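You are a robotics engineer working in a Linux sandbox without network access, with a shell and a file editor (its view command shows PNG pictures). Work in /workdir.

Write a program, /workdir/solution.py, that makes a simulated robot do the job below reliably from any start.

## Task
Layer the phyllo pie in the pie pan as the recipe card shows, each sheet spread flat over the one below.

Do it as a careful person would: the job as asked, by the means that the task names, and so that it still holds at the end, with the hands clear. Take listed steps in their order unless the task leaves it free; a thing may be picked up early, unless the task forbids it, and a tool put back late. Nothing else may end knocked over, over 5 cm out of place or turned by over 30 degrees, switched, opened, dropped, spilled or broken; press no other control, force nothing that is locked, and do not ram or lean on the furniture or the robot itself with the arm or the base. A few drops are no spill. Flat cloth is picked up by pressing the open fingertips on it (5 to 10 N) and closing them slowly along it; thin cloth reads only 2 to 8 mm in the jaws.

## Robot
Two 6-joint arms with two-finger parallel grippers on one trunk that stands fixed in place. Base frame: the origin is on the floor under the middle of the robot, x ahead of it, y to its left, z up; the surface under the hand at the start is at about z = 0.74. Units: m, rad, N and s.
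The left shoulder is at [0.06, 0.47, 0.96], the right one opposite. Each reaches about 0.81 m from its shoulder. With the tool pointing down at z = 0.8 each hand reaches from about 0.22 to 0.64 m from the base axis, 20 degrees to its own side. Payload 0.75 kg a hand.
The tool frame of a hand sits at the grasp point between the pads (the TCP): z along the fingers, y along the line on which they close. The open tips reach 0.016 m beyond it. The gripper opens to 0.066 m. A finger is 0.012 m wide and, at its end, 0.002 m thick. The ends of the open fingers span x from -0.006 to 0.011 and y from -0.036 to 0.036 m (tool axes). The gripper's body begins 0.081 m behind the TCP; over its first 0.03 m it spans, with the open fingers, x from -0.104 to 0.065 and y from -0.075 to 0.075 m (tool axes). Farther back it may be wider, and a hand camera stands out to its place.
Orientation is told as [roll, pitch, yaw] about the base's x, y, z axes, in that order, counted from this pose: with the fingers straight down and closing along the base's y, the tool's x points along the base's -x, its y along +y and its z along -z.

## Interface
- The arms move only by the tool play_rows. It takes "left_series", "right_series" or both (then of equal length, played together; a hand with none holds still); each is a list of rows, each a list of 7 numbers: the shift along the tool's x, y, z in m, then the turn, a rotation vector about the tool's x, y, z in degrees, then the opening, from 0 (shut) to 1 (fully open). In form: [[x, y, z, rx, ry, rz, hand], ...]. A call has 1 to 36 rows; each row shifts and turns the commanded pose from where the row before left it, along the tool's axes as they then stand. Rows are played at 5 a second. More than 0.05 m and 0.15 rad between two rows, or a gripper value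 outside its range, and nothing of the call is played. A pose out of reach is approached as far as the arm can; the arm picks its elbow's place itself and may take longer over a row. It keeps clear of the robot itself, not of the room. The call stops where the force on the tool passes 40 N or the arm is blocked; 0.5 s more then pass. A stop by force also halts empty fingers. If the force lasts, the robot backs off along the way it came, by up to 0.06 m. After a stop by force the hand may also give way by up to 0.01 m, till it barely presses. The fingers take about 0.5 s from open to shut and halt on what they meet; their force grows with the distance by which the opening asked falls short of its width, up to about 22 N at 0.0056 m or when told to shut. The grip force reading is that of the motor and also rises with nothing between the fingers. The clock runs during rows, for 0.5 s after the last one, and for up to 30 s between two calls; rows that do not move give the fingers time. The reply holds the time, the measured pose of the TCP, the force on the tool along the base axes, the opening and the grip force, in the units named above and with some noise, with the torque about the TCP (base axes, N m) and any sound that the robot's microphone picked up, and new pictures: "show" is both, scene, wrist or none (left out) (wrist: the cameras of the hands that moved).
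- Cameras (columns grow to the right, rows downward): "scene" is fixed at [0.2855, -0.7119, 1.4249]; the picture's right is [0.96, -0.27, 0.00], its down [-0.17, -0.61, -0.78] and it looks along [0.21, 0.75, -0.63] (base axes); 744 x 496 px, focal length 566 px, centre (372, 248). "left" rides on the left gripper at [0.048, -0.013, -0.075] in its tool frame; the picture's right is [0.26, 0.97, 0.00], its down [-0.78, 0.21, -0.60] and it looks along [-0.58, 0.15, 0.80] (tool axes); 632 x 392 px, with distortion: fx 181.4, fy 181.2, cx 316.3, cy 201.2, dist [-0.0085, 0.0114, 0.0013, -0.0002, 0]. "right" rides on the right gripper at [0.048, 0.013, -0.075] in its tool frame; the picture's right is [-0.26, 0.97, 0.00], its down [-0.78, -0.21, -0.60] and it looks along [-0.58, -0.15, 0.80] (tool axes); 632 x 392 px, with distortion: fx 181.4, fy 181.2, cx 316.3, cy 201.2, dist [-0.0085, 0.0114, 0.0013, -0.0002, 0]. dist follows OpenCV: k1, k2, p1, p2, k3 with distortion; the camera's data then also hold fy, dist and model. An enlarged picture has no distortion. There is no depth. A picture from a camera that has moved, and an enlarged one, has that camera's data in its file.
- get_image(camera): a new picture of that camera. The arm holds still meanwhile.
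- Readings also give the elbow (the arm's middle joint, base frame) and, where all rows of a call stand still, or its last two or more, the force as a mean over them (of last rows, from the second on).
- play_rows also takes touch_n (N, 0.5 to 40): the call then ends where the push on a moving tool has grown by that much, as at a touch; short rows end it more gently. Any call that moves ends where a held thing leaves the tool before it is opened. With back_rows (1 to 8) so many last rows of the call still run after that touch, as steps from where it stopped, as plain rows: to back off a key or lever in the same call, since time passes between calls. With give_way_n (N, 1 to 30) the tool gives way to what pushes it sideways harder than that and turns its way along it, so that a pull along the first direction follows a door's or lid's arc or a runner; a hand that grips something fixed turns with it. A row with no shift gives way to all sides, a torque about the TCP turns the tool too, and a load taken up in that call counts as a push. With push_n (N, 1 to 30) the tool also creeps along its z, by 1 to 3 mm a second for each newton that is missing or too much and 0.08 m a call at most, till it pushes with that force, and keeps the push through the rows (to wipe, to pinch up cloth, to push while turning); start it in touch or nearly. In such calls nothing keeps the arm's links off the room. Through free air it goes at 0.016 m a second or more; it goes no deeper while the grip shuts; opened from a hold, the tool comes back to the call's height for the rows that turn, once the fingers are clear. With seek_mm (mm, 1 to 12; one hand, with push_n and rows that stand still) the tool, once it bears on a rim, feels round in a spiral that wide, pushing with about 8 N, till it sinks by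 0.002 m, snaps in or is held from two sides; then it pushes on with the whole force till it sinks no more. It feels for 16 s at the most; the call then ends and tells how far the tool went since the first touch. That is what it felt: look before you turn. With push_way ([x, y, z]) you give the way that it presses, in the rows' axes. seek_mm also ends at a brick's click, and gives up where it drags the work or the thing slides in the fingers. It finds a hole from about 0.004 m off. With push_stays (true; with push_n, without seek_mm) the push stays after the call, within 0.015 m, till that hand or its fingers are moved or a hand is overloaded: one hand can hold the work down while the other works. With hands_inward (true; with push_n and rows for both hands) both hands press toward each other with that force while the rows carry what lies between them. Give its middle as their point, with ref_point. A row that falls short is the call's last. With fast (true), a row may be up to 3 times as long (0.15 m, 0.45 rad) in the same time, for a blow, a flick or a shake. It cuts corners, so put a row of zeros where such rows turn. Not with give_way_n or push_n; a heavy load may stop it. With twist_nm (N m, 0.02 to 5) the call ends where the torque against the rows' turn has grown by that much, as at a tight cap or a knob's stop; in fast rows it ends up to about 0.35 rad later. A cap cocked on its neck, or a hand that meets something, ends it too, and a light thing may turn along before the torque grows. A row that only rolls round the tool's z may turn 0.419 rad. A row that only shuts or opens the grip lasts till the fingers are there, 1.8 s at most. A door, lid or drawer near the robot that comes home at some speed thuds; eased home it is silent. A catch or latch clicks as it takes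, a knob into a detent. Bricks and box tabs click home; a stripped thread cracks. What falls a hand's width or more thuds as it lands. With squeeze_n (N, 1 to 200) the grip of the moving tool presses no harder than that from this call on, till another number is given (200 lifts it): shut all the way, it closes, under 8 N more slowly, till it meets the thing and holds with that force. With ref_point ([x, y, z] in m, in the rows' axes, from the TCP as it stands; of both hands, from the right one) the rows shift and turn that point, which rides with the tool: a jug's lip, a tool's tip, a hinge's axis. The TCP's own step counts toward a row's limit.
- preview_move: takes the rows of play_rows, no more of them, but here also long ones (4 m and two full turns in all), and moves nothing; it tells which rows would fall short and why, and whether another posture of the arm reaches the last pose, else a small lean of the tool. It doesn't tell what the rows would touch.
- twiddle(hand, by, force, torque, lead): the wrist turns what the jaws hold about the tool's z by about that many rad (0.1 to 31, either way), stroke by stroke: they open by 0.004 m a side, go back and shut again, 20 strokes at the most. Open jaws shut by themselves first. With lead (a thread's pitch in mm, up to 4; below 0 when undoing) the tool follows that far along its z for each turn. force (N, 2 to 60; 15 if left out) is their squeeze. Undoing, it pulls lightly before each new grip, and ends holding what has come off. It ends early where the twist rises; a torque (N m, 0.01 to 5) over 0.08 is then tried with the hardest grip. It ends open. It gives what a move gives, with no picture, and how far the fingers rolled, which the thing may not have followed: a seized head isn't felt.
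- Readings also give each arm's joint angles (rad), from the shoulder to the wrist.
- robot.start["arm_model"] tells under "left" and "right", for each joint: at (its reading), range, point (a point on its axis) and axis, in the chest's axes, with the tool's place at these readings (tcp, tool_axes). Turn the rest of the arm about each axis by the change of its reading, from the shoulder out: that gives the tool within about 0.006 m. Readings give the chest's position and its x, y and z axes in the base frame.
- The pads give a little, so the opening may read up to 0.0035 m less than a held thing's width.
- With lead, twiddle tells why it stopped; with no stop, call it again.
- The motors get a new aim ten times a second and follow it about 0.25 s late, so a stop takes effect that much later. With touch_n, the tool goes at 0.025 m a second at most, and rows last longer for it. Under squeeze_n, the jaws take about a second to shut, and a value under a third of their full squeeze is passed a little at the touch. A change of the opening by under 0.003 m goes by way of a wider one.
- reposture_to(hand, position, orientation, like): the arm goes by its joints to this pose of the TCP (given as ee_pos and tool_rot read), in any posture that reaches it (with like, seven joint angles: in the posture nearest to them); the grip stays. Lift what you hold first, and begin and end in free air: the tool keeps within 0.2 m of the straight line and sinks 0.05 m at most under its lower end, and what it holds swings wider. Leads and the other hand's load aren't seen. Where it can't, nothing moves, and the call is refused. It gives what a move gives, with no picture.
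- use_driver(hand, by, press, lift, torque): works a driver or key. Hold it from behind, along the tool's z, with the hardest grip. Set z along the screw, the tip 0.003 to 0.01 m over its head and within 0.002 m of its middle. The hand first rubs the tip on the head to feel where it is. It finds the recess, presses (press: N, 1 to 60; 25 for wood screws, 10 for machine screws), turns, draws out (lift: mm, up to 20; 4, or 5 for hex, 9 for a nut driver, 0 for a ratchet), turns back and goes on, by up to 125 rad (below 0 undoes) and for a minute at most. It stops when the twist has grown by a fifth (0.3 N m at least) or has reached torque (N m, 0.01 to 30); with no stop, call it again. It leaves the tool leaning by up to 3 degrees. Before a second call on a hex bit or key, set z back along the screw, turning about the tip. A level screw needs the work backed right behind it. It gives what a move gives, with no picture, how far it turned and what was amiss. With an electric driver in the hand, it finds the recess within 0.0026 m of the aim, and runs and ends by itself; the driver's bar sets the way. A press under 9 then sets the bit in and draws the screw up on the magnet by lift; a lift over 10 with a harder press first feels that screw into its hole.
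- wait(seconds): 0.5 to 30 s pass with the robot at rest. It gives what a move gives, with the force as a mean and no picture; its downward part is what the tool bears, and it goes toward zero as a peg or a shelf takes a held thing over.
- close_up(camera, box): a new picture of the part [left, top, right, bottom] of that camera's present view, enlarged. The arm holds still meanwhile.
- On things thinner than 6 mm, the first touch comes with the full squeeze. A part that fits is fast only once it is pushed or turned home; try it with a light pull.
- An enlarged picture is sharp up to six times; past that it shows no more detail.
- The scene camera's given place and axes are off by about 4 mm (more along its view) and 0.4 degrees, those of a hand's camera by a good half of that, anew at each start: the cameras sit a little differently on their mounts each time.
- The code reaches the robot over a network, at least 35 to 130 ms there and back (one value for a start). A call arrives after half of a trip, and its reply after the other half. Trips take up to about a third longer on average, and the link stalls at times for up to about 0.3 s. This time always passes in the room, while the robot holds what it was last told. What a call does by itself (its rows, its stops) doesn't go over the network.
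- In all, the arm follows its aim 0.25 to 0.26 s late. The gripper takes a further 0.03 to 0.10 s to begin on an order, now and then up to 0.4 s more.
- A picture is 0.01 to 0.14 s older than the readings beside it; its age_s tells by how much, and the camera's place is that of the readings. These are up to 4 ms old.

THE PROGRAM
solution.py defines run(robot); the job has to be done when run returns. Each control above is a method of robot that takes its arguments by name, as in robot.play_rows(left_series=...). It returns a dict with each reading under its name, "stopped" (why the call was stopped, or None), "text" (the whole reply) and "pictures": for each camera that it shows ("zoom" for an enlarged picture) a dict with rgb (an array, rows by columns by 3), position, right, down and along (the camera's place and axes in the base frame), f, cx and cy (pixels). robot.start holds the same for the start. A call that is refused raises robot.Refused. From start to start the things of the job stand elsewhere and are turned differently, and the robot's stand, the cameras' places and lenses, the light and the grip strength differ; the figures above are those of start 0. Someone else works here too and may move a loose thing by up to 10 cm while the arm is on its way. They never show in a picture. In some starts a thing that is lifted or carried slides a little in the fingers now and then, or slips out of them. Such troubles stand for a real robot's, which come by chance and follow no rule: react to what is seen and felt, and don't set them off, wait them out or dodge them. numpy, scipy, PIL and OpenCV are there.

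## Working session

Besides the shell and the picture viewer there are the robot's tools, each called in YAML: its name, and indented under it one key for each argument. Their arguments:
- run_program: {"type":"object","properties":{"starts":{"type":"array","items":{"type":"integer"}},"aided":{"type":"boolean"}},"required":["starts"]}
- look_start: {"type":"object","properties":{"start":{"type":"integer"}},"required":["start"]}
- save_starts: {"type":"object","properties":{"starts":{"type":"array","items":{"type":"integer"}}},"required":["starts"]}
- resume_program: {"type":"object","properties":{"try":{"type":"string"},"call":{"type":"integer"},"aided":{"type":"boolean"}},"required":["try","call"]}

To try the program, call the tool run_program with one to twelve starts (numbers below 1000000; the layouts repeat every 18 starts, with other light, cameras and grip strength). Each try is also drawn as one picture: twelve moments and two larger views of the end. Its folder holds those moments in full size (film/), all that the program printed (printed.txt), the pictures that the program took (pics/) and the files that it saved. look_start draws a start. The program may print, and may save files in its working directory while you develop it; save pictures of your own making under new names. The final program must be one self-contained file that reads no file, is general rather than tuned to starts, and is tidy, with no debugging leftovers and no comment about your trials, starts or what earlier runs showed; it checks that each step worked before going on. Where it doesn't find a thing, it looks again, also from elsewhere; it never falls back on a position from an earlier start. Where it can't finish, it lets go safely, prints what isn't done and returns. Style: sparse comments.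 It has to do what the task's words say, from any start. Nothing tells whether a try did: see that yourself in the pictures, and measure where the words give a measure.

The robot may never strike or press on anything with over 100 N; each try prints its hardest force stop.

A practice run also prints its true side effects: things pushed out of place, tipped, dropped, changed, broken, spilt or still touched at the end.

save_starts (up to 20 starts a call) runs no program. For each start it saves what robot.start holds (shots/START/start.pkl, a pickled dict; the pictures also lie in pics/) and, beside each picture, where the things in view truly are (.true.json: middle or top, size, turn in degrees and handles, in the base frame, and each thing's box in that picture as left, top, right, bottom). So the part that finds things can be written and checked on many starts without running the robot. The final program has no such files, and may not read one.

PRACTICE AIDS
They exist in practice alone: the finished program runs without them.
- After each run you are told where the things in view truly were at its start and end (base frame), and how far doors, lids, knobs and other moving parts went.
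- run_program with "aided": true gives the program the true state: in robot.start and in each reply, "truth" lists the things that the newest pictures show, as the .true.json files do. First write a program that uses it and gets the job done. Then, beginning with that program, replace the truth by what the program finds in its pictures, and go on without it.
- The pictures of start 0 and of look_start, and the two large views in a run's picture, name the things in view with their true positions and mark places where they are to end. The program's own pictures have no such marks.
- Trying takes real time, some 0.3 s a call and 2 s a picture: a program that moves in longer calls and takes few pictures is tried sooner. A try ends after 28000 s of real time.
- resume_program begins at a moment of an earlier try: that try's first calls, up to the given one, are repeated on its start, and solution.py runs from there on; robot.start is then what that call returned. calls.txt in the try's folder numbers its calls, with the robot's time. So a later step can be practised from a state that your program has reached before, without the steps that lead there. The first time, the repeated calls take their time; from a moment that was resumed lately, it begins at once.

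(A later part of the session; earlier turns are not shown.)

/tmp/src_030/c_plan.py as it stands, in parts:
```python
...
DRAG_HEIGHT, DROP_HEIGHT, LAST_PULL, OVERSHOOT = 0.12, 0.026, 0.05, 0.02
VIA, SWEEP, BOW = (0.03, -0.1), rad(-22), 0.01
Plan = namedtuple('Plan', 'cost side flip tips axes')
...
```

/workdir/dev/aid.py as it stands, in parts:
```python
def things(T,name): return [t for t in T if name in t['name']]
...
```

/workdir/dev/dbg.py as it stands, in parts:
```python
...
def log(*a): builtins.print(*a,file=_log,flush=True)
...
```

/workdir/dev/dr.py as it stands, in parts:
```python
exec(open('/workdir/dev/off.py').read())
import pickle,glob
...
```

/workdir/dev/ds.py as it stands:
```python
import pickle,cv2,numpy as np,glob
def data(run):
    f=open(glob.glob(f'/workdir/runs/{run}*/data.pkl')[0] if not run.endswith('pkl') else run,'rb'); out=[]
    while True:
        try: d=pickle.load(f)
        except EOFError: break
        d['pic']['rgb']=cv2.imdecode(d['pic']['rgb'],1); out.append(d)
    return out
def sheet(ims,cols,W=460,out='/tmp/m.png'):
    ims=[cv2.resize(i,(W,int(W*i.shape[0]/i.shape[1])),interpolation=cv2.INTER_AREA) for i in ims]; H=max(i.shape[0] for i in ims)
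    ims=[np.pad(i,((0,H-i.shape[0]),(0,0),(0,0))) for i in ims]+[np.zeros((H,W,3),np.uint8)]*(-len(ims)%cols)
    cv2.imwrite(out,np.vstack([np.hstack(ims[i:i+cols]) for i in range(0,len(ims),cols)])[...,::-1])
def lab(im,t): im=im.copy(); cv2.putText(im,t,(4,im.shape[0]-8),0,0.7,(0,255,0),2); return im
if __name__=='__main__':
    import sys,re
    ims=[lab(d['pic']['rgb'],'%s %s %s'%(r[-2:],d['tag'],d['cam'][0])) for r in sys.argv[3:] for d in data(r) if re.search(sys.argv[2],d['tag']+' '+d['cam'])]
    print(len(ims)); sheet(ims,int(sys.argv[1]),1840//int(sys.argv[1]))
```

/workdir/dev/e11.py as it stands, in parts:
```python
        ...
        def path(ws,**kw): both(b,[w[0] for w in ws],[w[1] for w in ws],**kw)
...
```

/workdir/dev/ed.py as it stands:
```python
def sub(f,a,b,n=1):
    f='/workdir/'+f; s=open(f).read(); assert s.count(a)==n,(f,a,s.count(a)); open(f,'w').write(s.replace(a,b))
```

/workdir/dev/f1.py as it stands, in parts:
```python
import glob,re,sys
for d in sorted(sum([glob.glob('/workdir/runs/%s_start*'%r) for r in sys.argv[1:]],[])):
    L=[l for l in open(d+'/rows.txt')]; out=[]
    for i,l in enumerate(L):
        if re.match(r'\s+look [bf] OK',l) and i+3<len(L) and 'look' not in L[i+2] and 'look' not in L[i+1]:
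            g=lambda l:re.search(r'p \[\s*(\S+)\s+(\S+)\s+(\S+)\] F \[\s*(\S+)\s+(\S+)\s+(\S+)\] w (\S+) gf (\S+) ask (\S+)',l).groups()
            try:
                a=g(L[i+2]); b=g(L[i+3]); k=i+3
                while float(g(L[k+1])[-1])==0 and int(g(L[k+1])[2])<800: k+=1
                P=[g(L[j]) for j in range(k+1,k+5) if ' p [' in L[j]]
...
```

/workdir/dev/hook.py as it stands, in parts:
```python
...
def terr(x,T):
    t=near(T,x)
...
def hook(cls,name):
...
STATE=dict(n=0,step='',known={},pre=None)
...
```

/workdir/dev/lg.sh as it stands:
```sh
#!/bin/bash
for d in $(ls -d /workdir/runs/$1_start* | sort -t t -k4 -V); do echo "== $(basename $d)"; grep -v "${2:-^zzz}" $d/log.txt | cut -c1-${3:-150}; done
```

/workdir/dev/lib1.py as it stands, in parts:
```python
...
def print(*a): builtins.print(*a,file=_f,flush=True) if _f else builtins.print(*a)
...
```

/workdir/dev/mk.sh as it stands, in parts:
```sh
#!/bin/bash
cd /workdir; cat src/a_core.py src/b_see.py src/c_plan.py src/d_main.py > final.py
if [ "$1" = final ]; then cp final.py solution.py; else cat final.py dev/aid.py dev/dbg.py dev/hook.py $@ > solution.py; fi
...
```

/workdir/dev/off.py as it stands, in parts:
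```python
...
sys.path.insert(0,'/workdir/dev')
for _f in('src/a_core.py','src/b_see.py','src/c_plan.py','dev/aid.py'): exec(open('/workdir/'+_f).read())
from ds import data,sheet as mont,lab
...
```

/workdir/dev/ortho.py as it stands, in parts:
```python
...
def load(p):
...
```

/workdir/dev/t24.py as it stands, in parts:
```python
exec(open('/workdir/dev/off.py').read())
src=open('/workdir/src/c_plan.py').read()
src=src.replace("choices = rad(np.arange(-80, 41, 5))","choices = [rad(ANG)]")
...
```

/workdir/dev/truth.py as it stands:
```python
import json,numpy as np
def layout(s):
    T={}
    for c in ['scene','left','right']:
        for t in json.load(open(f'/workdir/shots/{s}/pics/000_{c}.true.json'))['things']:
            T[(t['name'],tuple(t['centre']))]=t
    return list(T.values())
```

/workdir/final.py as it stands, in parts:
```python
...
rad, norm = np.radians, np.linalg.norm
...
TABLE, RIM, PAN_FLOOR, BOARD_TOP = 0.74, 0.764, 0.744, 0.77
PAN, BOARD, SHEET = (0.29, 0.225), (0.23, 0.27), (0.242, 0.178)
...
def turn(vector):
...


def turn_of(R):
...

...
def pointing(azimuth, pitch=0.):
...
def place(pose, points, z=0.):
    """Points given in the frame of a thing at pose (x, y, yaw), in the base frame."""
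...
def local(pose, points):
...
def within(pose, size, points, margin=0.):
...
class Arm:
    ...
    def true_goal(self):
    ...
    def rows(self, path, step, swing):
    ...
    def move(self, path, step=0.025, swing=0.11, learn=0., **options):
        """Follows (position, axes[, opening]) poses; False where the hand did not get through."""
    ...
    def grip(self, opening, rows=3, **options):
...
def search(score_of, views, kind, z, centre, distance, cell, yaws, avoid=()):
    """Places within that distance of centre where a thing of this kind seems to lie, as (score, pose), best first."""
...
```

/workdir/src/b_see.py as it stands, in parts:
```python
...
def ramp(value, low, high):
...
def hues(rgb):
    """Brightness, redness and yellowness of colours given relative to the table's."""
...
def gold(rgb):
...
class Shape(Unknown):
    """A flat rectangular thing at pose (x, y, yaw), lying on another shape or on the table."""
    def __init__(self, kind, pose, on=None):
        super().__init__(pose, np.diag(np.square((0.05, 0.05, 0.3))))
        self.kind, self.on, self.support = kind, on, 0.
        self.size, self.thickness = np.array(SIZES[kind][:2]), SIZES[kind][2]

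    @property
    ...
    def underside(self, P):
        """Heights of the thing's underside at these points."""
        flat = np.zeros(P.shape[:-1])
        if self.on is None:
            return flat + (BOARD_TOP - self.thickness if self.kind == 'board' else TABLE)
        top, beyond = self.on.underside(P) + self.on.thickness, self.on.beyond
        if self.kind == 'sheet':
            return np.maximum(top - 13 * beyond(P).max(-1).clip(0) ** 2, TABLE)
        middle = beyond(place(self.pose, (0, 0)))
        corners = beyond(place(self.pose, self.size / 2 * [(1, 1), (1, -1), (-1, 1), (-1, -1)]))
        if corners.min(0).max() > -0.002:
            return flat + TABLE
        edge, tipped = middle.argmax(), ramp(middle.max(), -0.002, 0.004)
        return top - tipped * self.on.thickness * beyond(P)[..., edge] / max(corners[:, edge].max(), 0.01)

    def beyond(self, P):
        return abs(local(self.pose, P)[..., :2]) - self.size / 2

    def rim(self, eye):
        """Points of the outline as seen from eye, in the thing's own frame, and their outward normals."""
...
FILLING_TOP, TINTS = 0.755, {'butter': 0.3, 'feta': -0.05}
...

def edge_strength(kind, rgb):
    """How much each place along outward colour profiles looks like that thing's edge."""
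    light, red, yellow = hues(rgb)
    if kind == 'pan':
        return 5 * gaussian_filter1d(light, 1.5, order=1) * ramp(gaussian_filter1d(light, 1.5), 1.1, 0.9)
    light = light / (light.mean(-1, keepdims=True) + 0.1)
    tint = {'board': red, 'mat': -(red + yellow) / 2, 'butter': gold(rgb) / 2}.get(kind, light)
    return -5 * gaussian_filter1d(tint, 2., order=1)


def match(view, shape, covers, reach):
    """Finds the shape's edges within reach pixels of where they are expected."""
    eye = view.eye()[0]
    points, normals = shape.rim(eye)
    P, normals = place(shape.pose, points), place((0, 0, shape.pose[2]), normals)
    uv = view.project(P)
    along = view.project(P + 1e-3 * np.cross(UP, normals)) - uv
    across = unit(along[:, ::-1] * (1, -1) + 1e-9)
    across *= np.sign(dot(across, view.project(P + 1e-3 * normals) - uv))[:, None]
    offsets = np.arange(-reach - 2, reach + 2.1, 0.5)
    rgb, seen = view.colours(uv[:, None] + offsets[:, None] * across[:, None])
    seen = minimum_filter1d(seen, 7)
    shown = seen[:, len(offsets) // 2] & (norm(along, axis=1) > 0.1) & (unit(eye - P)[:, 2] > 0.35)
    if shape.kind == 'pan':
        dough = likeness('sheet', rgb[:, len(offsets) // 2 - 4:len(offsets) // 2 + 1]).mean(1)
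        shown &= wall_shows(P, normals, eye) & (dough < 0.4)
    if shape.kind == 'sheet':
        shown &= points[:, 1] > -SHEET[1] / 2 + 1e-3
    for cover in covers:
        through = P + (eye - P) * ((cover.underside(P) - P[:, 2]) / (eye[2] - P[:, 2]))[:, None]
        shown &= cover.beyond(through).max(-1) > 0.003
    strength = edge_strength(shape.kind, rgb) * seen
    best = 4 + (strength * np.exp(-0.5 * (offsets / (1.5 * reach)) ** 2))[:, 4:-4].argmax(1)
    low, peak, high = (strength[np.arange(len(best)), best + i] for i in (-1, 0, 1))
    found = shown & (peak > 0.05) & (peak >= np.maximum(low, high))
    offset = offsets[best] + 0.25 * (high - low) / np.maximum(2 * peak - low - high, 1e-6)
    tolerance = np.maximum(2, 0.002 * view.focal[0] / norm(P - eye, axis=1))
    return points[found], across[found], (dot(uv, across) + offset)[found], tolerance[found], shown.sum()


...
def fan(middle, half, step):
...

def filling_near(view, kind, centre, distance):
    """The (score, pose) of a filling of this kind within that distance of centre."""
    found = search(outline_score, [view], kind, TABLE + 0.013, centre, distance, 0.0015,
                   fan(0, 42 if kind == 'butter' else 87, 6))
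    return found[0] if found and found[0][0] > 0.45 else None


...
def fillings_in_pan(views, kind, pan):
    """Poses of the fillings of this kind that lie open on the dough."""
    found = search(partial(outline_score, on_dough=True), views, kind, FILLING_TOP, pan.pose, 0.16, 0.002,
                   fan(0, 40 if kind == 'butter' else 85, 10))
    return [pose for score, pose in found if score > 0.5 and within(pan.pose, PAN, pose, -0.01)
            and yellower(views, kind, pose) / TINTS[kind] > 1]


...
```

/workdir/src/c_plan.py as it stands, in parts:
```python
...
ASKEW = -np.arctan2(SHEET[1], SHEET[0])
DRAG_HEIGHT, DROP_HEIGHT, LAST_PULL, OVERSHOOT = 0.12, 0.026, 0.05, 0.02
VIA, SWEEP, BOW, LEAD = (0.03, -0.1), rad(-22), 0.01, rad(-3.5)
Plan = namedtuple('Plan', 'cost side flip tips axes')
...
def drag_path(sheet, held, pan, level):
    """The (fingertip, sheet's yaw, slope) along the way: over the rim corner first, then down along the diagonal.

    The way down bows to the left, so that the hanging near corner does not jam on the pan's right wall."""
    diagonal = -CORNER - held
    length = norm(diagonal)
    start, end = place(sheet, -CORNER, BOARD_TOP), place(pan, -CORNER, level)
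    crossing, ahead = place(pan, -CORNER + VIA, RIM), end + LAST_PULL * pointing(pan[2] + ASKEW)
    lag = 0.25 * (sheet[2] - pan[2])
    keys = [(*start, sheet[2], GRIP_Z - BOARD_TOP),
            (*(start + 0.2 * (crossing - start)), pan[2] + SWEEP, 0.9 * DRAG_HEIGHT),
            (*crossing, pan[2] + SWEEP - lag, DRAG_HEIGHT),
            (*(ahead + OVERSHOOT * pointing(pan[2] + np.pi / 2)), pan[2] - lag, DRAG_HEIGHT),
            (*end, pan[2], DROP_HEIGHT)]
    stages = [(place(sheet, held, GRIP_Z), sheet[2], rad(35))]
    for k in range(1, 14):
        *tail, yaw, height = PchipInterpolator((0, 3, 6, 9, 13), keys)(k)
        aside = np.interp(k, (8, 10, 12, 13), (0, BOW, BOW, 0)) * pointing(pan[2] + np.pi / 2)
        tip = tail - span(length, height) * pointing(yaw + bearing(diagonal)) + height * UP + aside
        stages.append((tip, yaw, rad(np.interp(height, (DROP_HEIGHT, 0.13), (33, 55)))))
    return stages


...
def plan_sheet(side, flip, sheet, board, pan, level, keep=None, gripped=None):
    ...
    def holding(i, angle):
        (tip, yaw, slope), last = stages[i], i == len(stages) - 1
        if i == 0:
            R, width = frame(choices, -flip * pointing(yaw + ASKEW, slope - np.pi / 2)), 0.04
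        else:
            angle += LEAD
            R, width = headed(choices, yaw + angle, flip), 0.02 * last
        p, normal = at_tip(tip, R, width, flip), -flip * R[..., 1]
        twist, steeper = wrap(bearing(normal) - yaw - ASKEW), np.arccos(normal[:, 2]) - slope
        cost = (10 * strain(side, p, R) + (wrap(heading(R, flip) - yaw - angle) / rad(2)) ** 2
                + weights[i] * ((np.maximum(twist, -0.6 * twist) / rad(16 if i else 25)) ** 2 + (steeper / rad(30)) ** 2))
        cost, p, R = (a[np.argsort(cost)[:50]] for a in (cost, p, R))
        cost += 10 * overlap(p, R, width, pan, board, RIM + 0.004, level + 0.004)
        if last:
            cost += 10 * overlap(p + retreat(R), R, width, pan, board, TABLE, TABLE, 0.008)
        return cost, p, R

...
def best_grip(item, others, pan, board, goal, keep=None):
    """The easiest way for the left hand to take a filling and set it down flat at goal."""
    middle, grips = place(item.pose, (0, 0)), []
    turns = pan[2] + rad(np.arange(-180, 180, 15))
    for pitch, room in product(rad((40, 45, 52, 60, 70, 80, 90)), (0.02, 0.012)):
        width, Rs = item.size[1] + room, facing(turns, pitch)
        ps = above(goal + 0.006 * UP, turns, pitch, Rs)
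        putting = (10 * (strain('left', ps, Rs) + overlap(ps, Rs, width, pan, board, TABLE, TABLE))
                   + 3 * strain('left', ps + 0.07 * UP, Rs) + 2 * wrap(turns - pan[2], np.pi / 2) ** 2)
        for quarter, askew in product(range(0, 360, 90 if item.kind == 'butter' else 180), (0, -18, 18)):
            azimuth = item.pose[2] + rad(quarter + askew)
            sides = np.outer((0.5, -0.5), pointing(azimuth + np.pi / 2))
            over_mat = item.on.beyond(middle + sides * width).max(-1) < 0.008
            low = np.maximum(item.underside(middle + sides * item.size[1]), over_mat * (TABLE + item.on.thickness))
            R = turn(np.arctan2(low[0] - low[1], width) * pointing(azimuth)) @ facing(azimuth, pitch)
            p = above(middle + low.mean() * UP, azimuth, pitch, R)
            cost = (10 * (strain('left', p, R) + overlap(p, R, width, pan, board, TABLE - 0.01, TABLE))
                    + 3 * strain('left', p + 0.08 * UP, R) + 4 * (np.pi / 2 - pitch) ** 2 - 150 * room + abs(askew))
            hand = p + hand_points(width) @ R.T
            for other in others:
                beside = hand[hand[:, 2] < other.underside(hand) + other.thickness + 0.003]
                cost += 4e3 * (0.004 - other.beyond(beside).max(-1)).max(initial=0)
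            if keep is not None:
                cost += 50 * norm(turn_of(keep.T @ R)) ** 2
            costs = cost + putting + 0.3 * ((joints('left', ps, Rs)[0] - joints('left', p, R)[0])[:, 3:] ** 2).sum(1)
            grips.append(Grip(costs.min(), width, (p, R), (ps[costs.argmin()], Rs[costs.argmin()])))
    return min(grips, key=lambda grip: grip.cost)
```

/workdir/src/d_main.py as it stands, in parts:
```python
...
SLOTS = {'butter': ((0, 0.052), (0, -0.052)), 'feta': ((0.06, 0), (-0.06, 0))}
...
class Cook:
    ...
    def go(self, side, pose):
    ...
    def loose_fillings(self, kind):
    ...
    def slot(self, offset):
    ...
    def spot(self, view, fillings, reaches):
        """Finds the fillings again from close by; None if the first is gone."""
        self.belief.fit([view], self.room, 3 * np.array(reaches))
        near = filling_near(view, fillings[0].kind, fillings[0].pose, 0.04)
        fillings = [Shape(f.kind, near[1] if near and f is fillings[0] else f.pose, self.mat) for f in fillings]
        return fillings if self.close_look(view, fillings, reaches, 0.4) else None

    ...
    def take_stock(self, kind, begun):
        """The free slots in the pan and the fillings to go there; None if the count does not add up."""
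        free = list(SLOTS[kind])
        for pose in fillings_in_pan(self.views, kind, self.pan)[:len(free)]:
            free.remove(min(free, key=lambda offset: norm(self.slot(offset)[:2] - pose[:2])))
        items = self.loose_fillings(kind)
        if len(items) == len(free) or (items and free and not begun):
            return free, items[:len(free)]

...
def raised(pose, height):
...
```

```bash
cd /workdir; dev/lg.sh 042 '^room\|^butter t[0-9.]* c.*PUT\|^feta t[0-9.]* c.*PUT\|The pie\|OUTLOOK\|^end' 150; grep -h "entry miss" runs/042_*/rows.txt | tr -d '\n' | sed 's/ *entry miss//g'; echo; python dev/f1.py 042 | cut -c1-200; python dev/d12.py 042 | grep -A2 'mean\|bad'
```

```text
== 042_start57
sheet r+1 c 11 s-10,38 g-4,35 e-22,40 sw0 w1.8-1.8 => open 1.00 short 0 mid 5,-10 yaw -2 z [4 0 0 0] f1.00
sheet r+1 c 11 s-14,38 g-4,40 e-22,40 sw0 w1.6-1.6 => open 1.00 short -2 mid 3,1 yaw 2 z [2 1 0 0] f1.00
sheet r+1 c 13 s-18,42 g-10,40 e-28,35 sw0 w1.7-1.7 => open 1.00 short -1 mid -3,-5 yaw -1 z [12  0  2  1] f1.00
== 042_start60
sheet l-1 c 16 s2,46 g-28,40 e-10,58 sw0 w1.4-1.4 => open 1.00 short 0 mid -1,1 yaw 3 z [1 0 0 0] f1.00
sheet l+1 c 27 s-62,46 g-71,35 e-52,35 sw2 w1.4-1.3 => open 1.00 short -3 mid -11,-9 yaw -6 z [ 3  4 11 13] f1.00
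sheet l+1 c  8 s-54,38 g-65,35 e-46,40 sw0 w1.2-1.2 => open 1.00 short -1 mid -4,0 yaw -2 z [3 7 4 0] f1.00
== 042_start61
sheet l+1 c 23 s-74,38 g-82,40 e-100,40 sw0 w1.7-1.4 => open 1.00 short -1 mid -2,-2 yaw 2 z [13  0  0  0] f1.00
sheet r+1 c 30 s-54,46 g-10,40 e-4,65 sw0 w1.7-1.6 => open 1.00 short -4 mid -6,10 yaw 4 z [21  1  1  8] f1.00
   look f BAD sup 0.00 err 31,-80,3 pan -5,4,0 rest [ 0.3 -0.1  0.2] [0 1 0]
feta t0 MISSED w 65.8
sheet r+1 c 24 s-10,50 g2,40 e8,58 sw2 w1.5-1.5 => open 1.00 short -7 mid -5,11 yaw 5 z [30  1  0 12] f1.00
== 042_start65
sheet r-1 c 15 s-3,38 g8,35 e-4,40 sw2 w1.1-1.1 => open 1.00 short 0 mid 6,-2 yaw 2 z [0 0 0 0] f1.00
   look b BAD sup 0.00 err -85,41,-2 pan -2,2,-0 rest [ 0.1 -0.2  0.2] [1 1 0]
butter t0 MISSED w 66.1
sheet r+1 c 19 s-6,34 g2,30 e-4,45 sw1 w1.4-1.4 => open 1.00 short -1 mid 0,2 yaw 3 z [7 0 1 7] f1.00
sheet r+1 c 29 s-10,34 g-4,30 e-10,45 sw2 w1.3-1.3 => open 1.00 short -1 mid 4,9 yaw 6 z [29  1  0 26] f1.00
== 042_start66
sheet l-1 c 26 s2,50 g-21,51 e-4,73 sw0 w1.4-1.0 => open 1.00 short -1 mid 1,3 yaw 3 z [14  0  0  0] f1.00
sheet l+1 c 10 s-66,54 g-77,45 e-64,35 sw2 w1.4-1.3 => open 1.00 short -1 mid -8,-6 yaw -5 z [18  1  0 12] f1.00
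sheet l+1 c  7 s-66,38 g-76,31 e-70,35 sw2 w1.3-1.2 => open 1.00 short -4 mid -8,-10 yaw -4 z [23  1  9  1] f1.00
== 042_start67
sheet l+1 c 14 s-66,50 g-76,51 e-94,40 sw-2 w1.5-1.5 => open 1.00 short -1 mid 7,7 yaw 6 z [9 0 0 8] f1.00
sheet l+1 c 14 s-58,50 g-70,51 e-88,35 sw-2 w1.2-1.2 => open 1.00 short -2 mid -1,2 yaw 1 z [14  0  0  2] f1.00
sheet l+1 c 12 s-66,46 g-76,46 e-94,35 sw-1 w1.6-1.6 => open 1.00 short -2 mid -9,-3 yaw -3 z [22  0  0  1] f1.00
== 042_start68
sheet l-1 c  8 s-10,46 g-3,35 e-4,40 sw0 w1.4-1.4 => open 1.00 short 0 mid -2,-1 yaw 0 z [4 0 0 0] f1.00
sheet l+1 c  9 s-70,38 g-70,35 e-76,35 sw-1 w1.4-1.4 => open 1.00 short -2 mid -6,-8 yaw -5 z [4 0 5 0] f1.00
sheet l+1 c 15 s-46,42 g-40,46 e-46,45 sw-3 w1.3-1.3 => open 1.00 short -4 mid -2,10 yaw 5 z [20  7  0  6] f1.00
== 042_start69
sheet l+1 c 16 s-82,50 g-70,52 e-88,40 sw0 w1.2-1.2 => open 1.00 short -2 mid 1,8 yaw 3 z [14  0  0  0] f1.00
sheet r+1 c159 s-70,54 g20,58 e8,45 sw0 w1.1-0.9 => open 1.00 short -1 mid 4,11 yaw 3 z [11  1  0  1] f1.00
   MSG 144 34close  right hand out of reach, approached as far as the arm can: row 20 (row 20: the arm would meet the robot's body; short by 0.004 m a
sheet r+1 c 45 s-62,54 g14,51 e8,51 sw0 w1.5-1.4 => open 1.00 short -4 mid 3,17 yaw 11 z [33  0  0 26] f1.00
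== 042_start70
sheet l+1 c 11 s-79,38 g-76,35 e-82,40 sw-1 w1.8-1.8 => open 1.00 short 0 mid 0,-4 yaw -3 z [0 0 0 0] f1.00
   look b BAD sup 0.00 err 22,-59,1 pan 7,7,-0 rest [ 0.  0. -0.] [0 0 0]
butter t0 MISSED w 66.1
sheet l+1 c 11 s-78,30 g-76,30 e-82,35 sw0 w1.5-1.5 => open 1.00 short -3 mid -7,-2 yaw -4 z [0 1 2 5] f1.00
sheet l+1 c  8 s-58,42 g-70,45 e-64,45 sw-7 w1.8-1.7 => open 1.00 short -6 mid 6,11 yaw 4 z [32  1  0  0] f1.00
== 042_start78
sheet r+1 c 23 s6,42 g-4,35 e44,65 sw2 w1.5-1.5 => open 1.00 short -12 mid -6,1 yaw 5 z [35  1  0  0] f1.00
sheet l+1 c  9 s-58,46 g-70,35 e-52,35 sw0 w1.8-1.8 => open 1.00 short -3 mid -10,-7 yaw -4 z [28  1  0  8] f1.00
sheet l+1 c  9 s-54,38 g-65,35 e-46,45 sw-3 w1.4-1.4 => open 1.00 short -2 mid -5,2 yaw 0 z [29  6  4  0] f1.00
== 042_start87
sheet l+1 c 46 s-86,54 g-69,51 e-88,40 sw-2 w1.0-1.0 => open 1.00 short -1 mid -7,-8 yaw -4 z [0 0 1 0] f1.00
sheet r+1 c 44 s-78,54 g21,58 e8,51 sw0 w1.5-1.5 => open 1.00 short -2 mid 2,12 yaw 4 z [14  1  0  9] f1.00
   MSG 148 34close  right hand out of reach, approached as far as the arm can: row 22 (row 22: the arm would meet the robot's body; short by 0.003 m a
sheet r+1 c 47 s-70,50 g14,51 e8,51 sw0 w1.0-1.0 => open 1.00 short -6 mid -8,14 yaw 4 z [13 21  1 19] f1.00
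== 042_start95
sheet l+1 c 24 s-88,34 g-70,40 e-76,40 sw-2 w1.5-1.5 => open 1.00 short -2 mid 3,-4 yaw 1 z [15  0  0  0] f1.00
   look b BAD sup 0.00 err -45,-21,-1 pan 5,-1,-0 rest [-0.1  0.   0. ] [0 0 0]
butter t0 MISSED w 65.5
sheet r+1 c119 s-78,58 g-10,73 e-34,51 sw4 w1.3-1.3 => open 1.00 short -2 mid -2,4 yaw 0 z [11  1  1  0] f1.00
sheet r+1 c164 s-78,54 g-11,73 e-22,40 sw-2 w1.3-0.8 => open 1.00 short -2 mid 6,-6 yaw 5 z [16  5  0  1] f1.00
 [0 0 1] [0 0 1] [ 0 -1  1] [-1 -1  0] [1 0 1] [ 0 -1  0] [-5 -2  0] [ 0  0 -2] [1 0 1] [ 1 -1  0] [1 0 0] [0 1 0] [ 1 -1  3] [ 3 -1  0] [-1 -1 -1] [-2 -4  2] [-4 -4  1] [-4 -2  1] [-1 -2 -1] [4 1 1] [ 0 -2  0] [-2  1 -1] [-1  0 -1] [-1  2 -1] [0 0 1] [-2 -2  1] [-2 -2  1] [ 0  1 -1] [5 1 1] [2 1 1] [ 0 -1  0] [-1  0 -1] [0 2 0] [-1  0 -1] [-1 -1 -1] [-1  1 -1]
/042_start57 b z765 F6 w32.2 n1 put z766 F1 | b z761 F2 w32.3 n1 put z764 F3 | f z759 F2 w40.3 n1 put z772 F1 | f z770 F3 w40.5 n1 put z780 F2
/042_start60 b z756 F1 w32.5 n1 put z767 F2 | b z757 F5 w32.3 n1 put z769 F1 | f z756 F5 w55.1 n3 put z772 F2 | f z765 F9 w65.4 n2 put z773 F2
/042_start61 b z760 F2 w32.5 n1 put z770 F1 | b z769 F2 w32.7 n1 put z777 F1 | f z869 F-3 w0.0 n1 put z794 F3 | f z758 F2 w39.6 n1 put z778 F1 | f z772 F2 w41.2 n1 put z780 F2
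/042_start65 b z866 F-3 w0.0 n1 put z796 F1 | b z764 F5 w32.8 n1 put z766 F2 | b z760 F2 w33.1 n1 put z766 F1 | f z756 F3 w39.2 n1 put z768 F2 | f z768 F8 w65.6 n2 put z773 F1
/042_start66 b z756 F22 w53.8 n2 put z764 F2 | b z764 F15 w53.8 n2 put z766 F1 | f z762 F15 w66.1 n2 put z769 F1 | f z764 F13 w65.8 n2 put z770 F2
/042_start67 b z764 F5 w33.3 n1 put z764 F1 | b z760 F6 w54.1 n2 put z767 F3 | f z765 F1 w39.2 n1 put z771 F1 | f z764 F5 w57.0 n3 put z773 F2
/042_start68 b z758 F2 w33.1 n1 put z770 F2 | b z771 F8 w54.7 n2 put z772 F2 | f z762 F2 w41.4 n1 put z773 F2 | f z772 F2 w44.5 n3 put z784 F1
/042_start69 b z762 F4 w33.2 n1 put z767 F0 | b z757 F2 w32.2 n1 put z768 F2 | f z765 F2 w40.8 n1 put z772 F2 | f z767 F2 w40.8 n1 put z775 F0
/042_start70 b z757 F34 w53.9 n2 put z764 F6 | b z867 F-3 w0.3 n1 put z779 F1 | b z756 F13 w54.5 n2 put z763 F5 | f z759 F14 w65.9 n2 put z766 F2 | f z766 F16 w66.1 n2 put z775 F3
/042_start78 b z755 F2 w32.3 n1 put z770 F2 | b z758 F2 w32.5 n1 put z767 F2 | f z756 F3 w40.4 n1 put z774 F2 | f z766 F7 w65.9 n2 put z775 F2
/042_start87 b z765 F10 w54.1 n2 put z768 F2 | b z756 F4 w41.2 n3 put z764 F2 | f z765 F5 w41.3 n1 put z770 F1 | f z764 F9 w66.2 n2 put z771 F1
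/042_start95 b z764 F8 w53.8 n2 put z764 F1 | b z856 F-3 w0.0 n1 put z786 F2 | b z753 F10 w53.9 n2 put z763 F3 | f z759 F20 w66.1 n2 put z772 F1 | f z756 F2 w41.0 n1 put z774 F3
36 bad []
YAW mean 0.9 sd 3.9
   sd 3.0 +0.09*angle +4.2
   sd 3.0 +0.22*eslope -10.3
--
MX mean -2.0 sd 5.0
   sd 4.0 +0.56*tx +53.2
   sd 4.5 -0.05*Ax -7.5
--
MY mean 1.7 sd 7.3
   sd 5.3 +0.46*eslope -22.1
   sd 6.1 +0.55*gJ +1.2
--
AC8 mean -51.3 sd 7.9
   sd 6.3 +0.18*angle -44.9
   sd 6.4 +9.46*right -55.3
```

```bash
cd /workdir; cat > dev/f2.py <<'E'
import glob,re,sys
tot=0
for d in sorted(glob.glob('/workdir/runs/0[2-9]*_start*')):
    try: L=[l for l in open(d+'/rows.txt') if ' p [' in l]
    except: continue
    G=[]
    for l in L:
        m=re.search(r'^(\d+) (\S+) (\w) (\d+) t(\S+) p \[\s*(\S+)\s+(\S+)\s+(\S+)\] F .* w (\S+) gf (\S+) ask (\S+)',l)
        if m: G.append(m.groups())
    n=0
    for a,b in zip(G,G[1:]):
        wa,wb=float(a[8]),float(b[8])
        if a[2]==b[2]=='l' and float(a[10])==0 and float(b[10])==0 and 29<wa<44.5 and float(a[9])>1.5:
            if abs(int(b[7])-int(a[7]))>50 and int(b[7])>int(a[7]): n+=1
            if abs(wa-wb)>2.5 and abs(int(b[7])-int(a[7]))>15: print(d[-12:],b[0],a[5:9],'->',b[5:9],b[3])
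    tot+=n
print(tot,'lifts')
E
python dev/f2.py
```

```text
/025_start39 119 ('361', '306', '758', '41.5') -> ('359', '308', '848', '38.3') 6
/025_start43 119 ('516', '538', '756', '43.9') -> ('522', '547', '816', '30.0') 6
/025_start48 130 ('443', '555', '764', '42.1') -> ('441', '558', '852', '38.3') 6
/030_start39 128 ('641', '243', '770', '39.6') -> ('640', '241', '854', '43.2') 6
/030_start44 136 ('389', '358', '756', '42.2') -> ('388', '354', '844', '38.8') 6
/030_start46 127 ('373', '490', '762', '43.5') -> ('374', '493', '824', '29.0') 6
/030_start50 128 ('681', '386', '773', '41.9') -> ('682', '386', '864', '28.4') 6
/030_start51 111 ('536', '274', '765', '41.7') -> ('540', '272', '858', '38.5') 6
/030_start52 215 ('455', '487', '768', '44.3') -> ('457', '492', '856', '40.4') 6
/037_start48 113 ('426', '351', '763', '44.3') -> ('427', '346', '808', '41.5') 6
/037_start48 131 ('430', '352', '763', '44.1') -> ('428', '350', '849', '39.6') 6
/037_start51 109 ('525', '267', '765', '37.0') -> ('530', '266', '858', '40.0') 7
/038_start37 111 ('349', '405', '764', '38.4') -> ('352', '406', '855', '41.5') 6
/038_start45 109 ('544', '292', '764', '44.3') -> ('548', '291', '857', '40.8') 6
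/038_start51 125 ('522', '263', '765', '41.4') -> ('528', '260', '859', '38.5') 7
/038_start53 126 ('626', '350', '770', '41.5') -> ('623', '349', '860', '26.4') 7
/039_start41 109 ('320', '277', '759', '43.5') -> ('323', '281', '847', '39.8') 7
/039_start52 128 ('456', '490', '768', '41.3') -> ('456', '489', '854', '37.3') 6
315 lifts
```

```bash
cd /workdir; grep -h "MSG" runs/0[2-9]*/log.txt | sed 's/[0-9.]\+/N/g' | cut -c1-130 | sort | uniq -c | sort -rn | head; grep -l "slip\|left the\|leaves" runs/0[2-9]*/log.txt; grep -h "slip\|left the\|leaves" runs/0[2-9]*/log.txt | cut -c1-250; grep -B8 -A3 "slip\|left the\|leaves" runs/037_start41/rows.txt | cut -c1-200
```

```text
     10    MSG N Nclose stopped in row N (left hand): the held thing left the tool; the commanded pose is now the measured one stopped in 
     10    MSG N Nclose  right hand out of reach, approached as far as the arm can: row N (row N: the arm would meet the robot's body; sho
      4    MSG N Ndrag  right hand out of reach, approached as far as the arm can: row N (row N: the arm would meet the robot's body; shor
      3    MSG N Ndrag  left hand out of reach, approached as far as the arm can: row N (row N: the arm would meet the robot's body; short
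      1    MSG N Nclose stopped in row N (left hand): the force on the tool passed its limit at N N (the readings are from after the stop)
runs/022_start36/log.txt
runs/022_start46/log.txt
runs/025_start41/log.txt
runs/025_start43/log.txt
runs/030_start46/log.txt
runs/030_start49/log.txt
runs/030_start50/log.txt
runs/037_start41/log.txt
runs/037_start48/log.txt
runs/038_start53/log.txt
   MSG 93 22close stopped in row 6 (left hand): the held thing left the tool; the commanded pose is now the measured one stopped in row 6 (left hand): the held thing left the tool; the com
   MSG 93 22close stopped in row 6 (left hand): the held thing left the tool; the commanded pose is now the measured one stopped in row 6 (left hand): the held thing left the tool; the com
   MSG 121 30close stopped in row 4 (left hand): the held thing left the tool; the commanded pose is now the measured one stopped in row 4 (left hand): the held thing left the tool; the com
   MSG 119 30close stopped in row 6 (left hand): the held thing left the tool; the commanded pose is now the measured one stopped in row 6 (left hand): the held thing left the tool; the com
   MSG 127 31close stopped in row 6 (left hand): the held thing left the tool; the commanded pose is now the measured one stopped in row 6 (left hand): the held thing left the tool; the com
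   MSG 45 11close stopped in row 5 (left hand): the held thing left the tool; the commanded pose is now the measured one stopped in row 5 (left hand): the held thing left the tool; the com
   MSG 128 31close stopped in row 6 (left hand): the held thing left the tool; the commanded pose is now the measured one stopped in row 6 (left hand): the held thing left the tool; the com
   MSG 131 29close stopped in row 7 (left hand): the held thing left the tool; the commanded pose is now the measured one stopped in row 7 (left hand): the held thing left the tool; the com
   MSG 113 25close stopped in row 5 (left hand): the held thing left the tool; the commanded pose is now the measured one stopped in row 5 (left hand): the held thing left the tool; the com
   MSG 126 29close stopped in row 7 (left hand): the held thing left the tool; the commanded pose is now the measured one stopped in row 7 (left hand): the held thing left the tool; the com
123 27close l 6 t192.7 p [574 149 822] F [ 2 -1  3] w 66.0 gf 0.0 ask 1.00 
   look f OK sup 0.70 err 9,-13,0 pan 1,-3,-1 rest [-0.   0.   0.2] [0 0 0]
125 28close l 4 t194.4 p [577 137 786] F [0 0 2] w 66.0 gf 0.1 ask 1.00 
   look f OK sup 0.58 err 10,-18,-1 pan 1,-3,-1 rest [0.  0.  0.2] [ 0  0 -1]
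127 29close l 3 t196.0 p [580 131 774] F [-6  3  2] w 66.0 gf 0.1 ask 1.00 
128 29close l 4 t197.3 p [578 129 757] F [-6  2  2] w 66.0 gf 0.2 ask 1.00 
129 29close l 8 t201.4 p [581 128 758] F [-4  2  2] w 40.3 gf 3.0 ask 0.00 
130 29close l 6 t203.2 p [582 127 848] F [ 1  1 -3] w 40.3 gf 3.1 ask 0.00 
131 29close l 11 t205.1 p [542  12 846] F [ 9 -7 -2] w 26.6 gf 0.0 ask 0.00 stopped in row 7 (left hand): the held thing left the tool; the commanded pose is now the measured one
132 29close l 3 t206.4 p [540  12 845] F [ 6 -4 -2] w 57.9 gf 0.0 ask 0.88 
133 29close l 8 t208.8 p [543  10 976] F [-1  1 -4] w 57.9 gf 0.0 ask 0.88 
135 30survey r 1 t210.5 p [ 220 -279 1286] F [ 0 -1 -4] w 0.0 gf 19.0 ask 0.00 
```

```bash
cd /workdir; cp -r src dev/old/src_042; cat > /tmp/e.py <<'E'
import sys; sys.path.insert(0,'/workdir/dev')
from ed import sub
sub('src/c_plan.py',"VIA, SWEEP, BOW, LEAD = (0.03, -0.1), rad(-22), 0.01, rad(-3.5)","VIA, SWEEP, BOW = (0.03, -0.1), rad(-22), 0.01")
sub('src/c_plan.py',"            (*end, pan[2], DROP_HEIGHT)]","            (*(end + 0.004 * pointing(pan[2] + ASKEW)), pan[2], DROP_HEIGHT)]")
sub('src/c_plan.py',"            angle += LEAD\n","            angle = 0.92 * angle - rad(7)  # makes up for the twist that the drawn sheet takes on\n")
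sub('src/b_see.py',"""        middle = beyond(place(self.pose, (0, 0)))
        corners = beyond(place(self.pose, self.size / 2 * [(1, 1), (1, -1), (-1, 1), (-1, -1)]))
        if corners.min(0).max() > -0.002:
            return flat + TABLE
        edge, tipped = middle.argmax(), ramp(middle.max(), -0.002, 0.004)
        return top - tipped * self.on.thickness * beyond(P)[..., edge] / max(corners[:, edge].max(), 0.01)

    def beyond(self, P):
        return abs(local(self.pose, P)[..., :2]) - self.size / 2
""","""        middle, corners = beyond(place(self.pose, (0, 0))), beyond(self.corners())
        edge, tipped = middle.argmax(), ramp(middle.max(), -0.002, 0.004)
        if corners.min(0).max() > -0.002:
            return flat + TABLE
        if self.in_pan and middle.max() < 0:
            return RIM - (RIM - PAN_FLOOR) * (beyond(P)[..., edge] / corners[:, edge].min() if corners.max() > 0 else flat + 1)
        return top - tipped * self.on.thickness * beyond(P)[..., edge] / max(corners[:, edge].max(), 0.01)

    def top(self, P):
        \"\"\"How low a fingertip can go at these points.\"\"\"
        beyond = self.beyond(P).max(-1)
        return TABLE + self.thickness * ((beyond < 0.008) & ((beyond > -0.012) | (self.kind != 'pan')))

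    def corners(self):
        return place(self.pose, self.size / 2 * [(1, 1), (1, -1), (-1, 1), (-1, -1)])

    def beyond(self, P):
        return abs(local(self.pose, P)[..., :2]) - self.size / 2
""")
sub('src/b_see.py',"""        self.kind, self.on, self.support = kind, on, 0.
""","""        self.kind, self.on, self.support = kind, on, 0.
        self.in_pan = on is not None and on.kind == 'pan'
""")
sub('src/c_plan.py',"""            over_mat = item.on.beyond(middle + sides * width).max(-1) < 0.008
            low = np.maximum(item.underside(middle + sides * item.size[1]), over_mat * (TABLE + item.on.thickness))
""","""            low = np.maximum(item.underside(middle + sides * item.size[1]), item.on.top(middle + sides * width))
""")
E
python /tmp/e.py; cat dev/dr.py | head -60
```

```text
exec(open('/workdir/dev/off.py').read())
import pickle,glob
def drags(pat):
    out=[]
    for f in sorted(glob.glob('/workdir/runs/%s*/drag.pkl'%pat)):
        fh=open(f,'rb'); n=int(f.split('start')[1].split('/')[0]); i=0
        while True:
            try: d=pickle.load(fh)
            except EOFError: break
            d['n'],d['i'],d['plan']=n,i,Plan(*d['plan']); i+=1; out.append(d)
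    return out
def draw(d,k=620):
    im=np.full((int(0.62*k),int(0.85*k),3),255,np.uint8)
    px=lambda P:np.int32(np.stack([(0.33-np.asarray(P)[...,1])*k,(0.78-np.asarray(P)[...,0])*k],-1))
    rect=lambda pose,s:place(pose,np.array(s)/2*[(1,1),(1,-1),(-1,-1),(-1,1)])
    pan=tpan(d['T']) if things(d['T'],'pan') else d['pan']
    cv2.polylines(im,[px(rect(pan,PAN)),px(rect(d['board'],BOARD))],True,(150,150,150),2)
    cv2.polylines(im,[px(np.array(d['plan'].tips))],False,(255,0,0),1)
    R=[r for r in d['rec'] if r.get('K') is not None]
    for j,r in enumerate(R):
        c=(0,0,0) if j==len(R)-1 else [(0,160,0),(0,0,255),(200,0,200)][j%3]
        cv2.polylines(im,[px(r['K'])],True,c,1+(j==len(R)-1),cv2.LINE_AA); cv2.circle(im,tuple(px(r['tip']).tolist()),3,c,-1); cv2.circle(im,tuple(px(r['K'][2]).tolist()),3,c,1)
    return lab(im,'%d/%d %s%+d'%(d['n'],d['i'],d['plan'].side[0],d['plan'].flip))
if __name__=='__main__':
    D=drags(sys.argv[1]); print(len(D))
    if len(sys.argv)>2: D=[d for d in D if '%d/%d'%(d['n'],d['i']) in sys.argv[2:]]
    mont([draw(d) for d in D],4,460)
```

```bash
cd /workdir; cat > /tmp/e.py <<'E'
import sys; sys.path.insert(0,'/workdir/dev')
from ed import sub
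sub('src/b_see.py',"""        self.in_pan = on is not None and on.kind == 'pan'
""","""        self.at_pan = on is not None and on.kind == 'pan'
""")
sub('src/b_see.py',"""        if self.in_pan and middle.max() < 0:
            return RIM - (RIM - PAN_FLOOR) * (beyond(P)[..., edge] / corners[:, edge].min() if corners.max() > 0 else flat + 1)
""","""        if self.at_pan and middle.max() < 0:
            return flat + PAN_FLOOR + self.juts() * (RIM - PAN_FLOOR) * (1 - beyond(P)[..., edge] / corners[:, edge].min())
""")
sub('src/b_see.py',"""    def beyond(self, P):
""","""    def juts(self):
        return self.on.beyond(self.corners()).max() > 0

    def beyond(self, P):
""")
sub('src/b_see.py','''def edge_strength(kind, rgb):
    """How much each place along outward colour profiles looks like that thing's edge."""
    light, red, yellow = hues(rgb)
    if kind == 'pan':
        return 5 * gaussian_filter1d(light, 1.5, order=1) * ramp(gaussian_filter1d(light, 1.5), 1.1, 0.9)
    light = light / (light.mean(-1, keepdims=True) + 0.1)
    tint = {'board': red, 'mat': -(red + yellow) / 2, 'butter': gold(rgb) / 2}.get(kind, light)
''','''def edge_strength(shape, rgb):
    """How much each place along outward colour profiles looks like that thing's edge."""
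    light, red, yellow = hues(rgb)
    if shape.kind == 'pan':
        return 5 * gaussian_filter1d(light, 1.5, order=1) * ramp(gaussian_filter1d(light, 1.5), 1.1, 0.9)
    light = rgb[..., 2] if shape.at_pan else light
    light = light / (light.mean(-1, keepdims=True) + 0.1)
    tint = {'board': red, 'mat': -(red + yellow) / 2, 'butter': gold(rgb) / 2}.get(shape.kind, light)
''')
sub('src/b_see.py',"edge_strength(shape.kind, rgb)","edge_strength(shape, rgb)")
sub('src/b_see.py','''def filling_near(view, kind, centre, distance):
    """The (score, pose) of a filling of this kind within that distance of centre."""
    found = search(outline_score, [view], kind, TABLE + 0.013, centre, distance, 0.0015,
''','''def filling_near(view, kind, centre, distance, on_dough=False):
    """The (score, pose) of a filling of this kind within that distance of centre."""
    found = search(partial(outline_score, on_dough=on_dough), [view], kind, TABLE + 0.013, centre, distance, 0.0015,
''')
sub('src/b_see.py','''    """Poses of the fillings of this kind that lie open on the dough."""
    found = search(partial(outline_score, on_dough=True), views, kind, FILLING_TOP, pan.pose, 0.16, 0.002,
                   fan(0, 40 if kind == 'butter' else 85, 10))
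    return [pose for score, pose in found if score > 0.5 and within(pan.pose, PAN, pose, -0.01)
''','''    """The fillings of this kind that lie open on the dough or lean on the rim."""
    found = search(partial(outline_score, on_dough=True), views, kind, FILLING_TOP, pan.pose, 0.2, 0.002,
                   fan(0, 40 if kind == 'butter' else 85, 10))
    return [Shape(kind, pose, pan) for score, pose in found if score > 0.5 and within(pan.pose, PAN, pose, 0.03)
''')
sub('src/d_main.py',"""        near = filling_near(view, fillings[0].kind, fillings[0].pose, 0.04)
        fillings = [Shape(f.kind, near[1] if near and f is fillings[0] else f.pose, self.mat) for f in fillings]
""","""        item = fillings[0]
        near = filling_near(view, item.kind, item.pose, 0.04, item.at_pan)
        fillings = [Shape(f.kind, near[1] if near and f is item else f.pose, f.on) for f in fillings]
""")
sub('src/d_main.py',"""        free = list(SLOTS[kind])
        for pose in fillings_in_pan(self.views, kind, self.pan)[:len(free)]:
            free.remove(min(free, key=lambda offset: norm(self.slot(offset)[:2] - pose[:2])))
        items = self.loose_fillings(kind)
""","""        free, items, at_pan = list(SLOTS[kind]), self.loose_fillings(kind), fillings_in_pan(self.views, kind, self.pan)
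        for laid in [f for f in at_pan if not f.juts()][:len(free)]:
            free.remove(min(free, key=lambda offset: norm(self.slot(offset)[:2] - laid.pose[:2])))
        if len(items) < len(free):
            items += [f for f in at_pan if f.juts() and all(norm((f.pose - item.pose)[:2]) > 0.03 for item in items)]
""")
E
python /tmp/e.py
cat > dev/drop.py <<'E'

DROPS=dict(n=0,done={})
@hook(Cook,'put')
def _(s,go,item,grip):
    k=DROPS['done'].setdefault(item.kind,[]); arm=s.arms['left']
    if len(k)<2 and not item.at_pan:
        rng=DROPS.setdefault('rng',np.random.default_rng(int(abs(s.robot.start['left_joint angles'][0]*1e4+s.pan.pose[0]*1e5))))
        d=rng.uniform(-0.6,0.6)*item.size[0]*0.6; k.append(d)
        (p0,R0),(p1,R1)=arm.true_goal(),raised(grip.put,0.09); ts=np.linspace(0,1,200)
        t=ts[np.argmin(abs(s.pan.beyond(p0+ts[:,None]*(p1-p0)).max(-1)-d))]
        arm.move([(p0+t*(p1-p0),R0@turn(t*turn_of(R0.T@R1)))]); arm.grip(1); arm.move([raised(arm.true_goal(),0.05)]); log('DROP',item.kind,round(d*1e3)); STATE['pre']=None
        return False
    return go()
_fip=fillings_in_pan
def fillings_in_pan(views,kind,pan):
    r=_fip(views,kind,pan); T=[t for x in ROBOT[0].recent[-2:] for t in things(x,kind) if 'centre' in t]; seen=[]
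    if not DROPS['done'].get(kind): return r
    for t in T:
        c=np.array(t['centre']); b=pan.beyond(c).max()
        if b<0.04 and not any(norm(c-x)<0.005 for x in seen):
            seen.append(c); m=[f for f in r if norm(f.pose[:2]-c[:2])<0.025]
            if b>-0.04: log('  at rim',kind,'b %d z %d tilt %d'%(b*1e3,c[2]*1e3,t['tilt']),'found %s juts %s'%(terr(m[0],T),m[0].juts()) if m else 'NOT FOUND')
            if not m and b>-0.04: r.append(Shape(kind,np.r_[c[:2],rad(t['yaw'])+np.pi/2*(t['size'][0]<t['size'][1])],pan))
    for f in r:
        if not any(norm(f.pose[:2]-c[:2])<0.025 for c in seen): log('  FALSE',kind,(local(pan.pose,f.pose)[:2]*1e3).round())
    return r
ROBOT=[]
@hook(Cook,'add_fillings')
def _(s,go,kind): ROBOT[:]=[s.robot]; return go()
E
dev/mk.sh dev/drop.py; python - <<'E'
import json,glob
T=json.load(open(glob.glob('/workdir/shots/36/pics/*scene.true.json')[0]))
print([t for t in (T if isinstance(T,list) else T['things']) if 'feta' in t['name']][:1])
E
grep -n "def tpose" -A1 dev/aid.py; grep -n "terr" dev/hook.py | head -2
```

```text
2:def tpose(t,period=np.pi,off=0.): return np.array([*t['centre'][:2],wrap(rad(t['yaw'])+off,period)])
3-def tpan(T): return tpose(things(T,'pan')[0],off=np.pi/2*(things(T,'pan')[0]['size'][0]<0.26))
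7:def terr(x,T):
30:    if s.room is not STATE.get('room') and s.room: STATE['room']=s.room; log('room pan',terr(s.pan,T),'board',terr(s.board,T),'mat',terr(s.mat,T))Traceback (most recent call last):
  File "<stdin>", line 2, in <module>
IndexError: list index out of range
```

```bash
cd /workdir; python - <<'E'
import pickle
f=open('runs/042_start57/data.pkl','rb'); d=pickle.load(f)
for k in range(4):
    d=pickle.load(f)
for t in d['truth']:
    if 'feta' in t['name'] or 'butter' in t['name']: print(t)
E
cat dev/off.py | head -50
```

```text
{'name': 'butter pat', 'centre': [0.624, 0.325, 0.753], 'size': [0.034, 0.034, 0.01], 'yaw': 116.0, 'tilt': 0, 'foot_top_z': [0.748, 0.758]}
{'name': 'butter pat', 'centre': [0.519, 0.259, 0.753], 'size': [0.034, 0.034, 0.01], 'yaw': 132.0, 'tilt': 0, 'foot_top_z': [0.748, 0.758]}
{'name': 'feta slice', 'centre': [0.625, 0.245, 0.753], 'size': [0.046, 0.078, 0.011], 'yaw': 126.0, 'tilt': 0, 'foot_top_z': [0.748, 0.759]}
{'name': 'feta slice', 'centre': [0.362, 0.304, 0.745], 'size': [0.046, 0.078, 0.011], 'yaw': -155.0, 'tilt': 0, 'foot_top_z': [0.74, 0.751]}
import sys,time,re
sys.path.insert(0,'/workdir/dev')
for _f in('src/a_core.py','src/b_see.py','src/c_plan.py','dev/aid.py'): exec(open('/workdir/'+_f).read())
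from ds import data,sheet as mont,lab
from truth import layout
np.set_printoptions(precision=1,suppress=True,linewidth=200)
import types
def FakeArm(side,read): return Arm(types.SimpleNamespace(start=read),side)
def view(d,arms): a=arms.get(d['cam']) or arms.setdefault(d['cam'],FakeArm(d['cam'],d['read'])); a.reply=d['read']; return View(d['pic'],a)
def overlay(v,shapes,k=1):
    im=cv2.resize(np.uint8(v.rgb),None,fx=k,fy=k,interpolation=cv2.INTER_CUBIC)
    for s in shapes:
        uv=v.project(place(s.pose,s.rim(v.eye()[0])[0]))
        for x in uv[(abs(uv)<2000).all(1)]: cv2.circle(im,tuple(np.int32((x*k-.5)*8)),5,{'sheet':(255,0,255),'board':(0,255,255),'pan':(255,0,0)}.get(s.kind,(0,255,0)),-1,cv2.LINE_AA,3)
    return im
def world(D,i,n):
    T={}
    for j,d in sorted(enumerate(D),key=lambda x:-abs(x[0]-i)):
        for name in {t['name'] for t in d['truth']}:
            new=[t for t in d['truth'] if t['name']==name]
            if len(new)>=len(T.get(name,[])): T[name]=new
    for t in layout(n%18):
        if t['name'] not in T: T[t['name']]=[t]
    return sum(T.values(),[])
def perr(a,b,per=np.pi): return '%d,%d,%.1f'%(round((a[0]-b[0])*1e3),round((a[1]-b[1])*1e3),np.degrees(wrap(a[2]-b[2],per)))
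def tshapes(T):
    T=[t for t in T if 'centre' in t]
    board=Shape('board',tboard(T)); mat=Shape('mat',tpose(things(T,'filling board')[0])); pan=Shape('pan',tpan(T))
    F=[Shape(k,tpose(t,off=np.pi/2),mat) for k in('butter','feta') for t in things(T,k) if not within(pan.pose,PAN,np.array(t['centre']))]
    return [board,mat,pan]+F
def truefix(v,S,reaches=(12,6,3,3)):
    for s in S: s.doubt=s.doubt*1e-4
    v.doubt=v.doubt*np.repeat([1,2],3); v.supports=None; fit([v],S,reaches)
```

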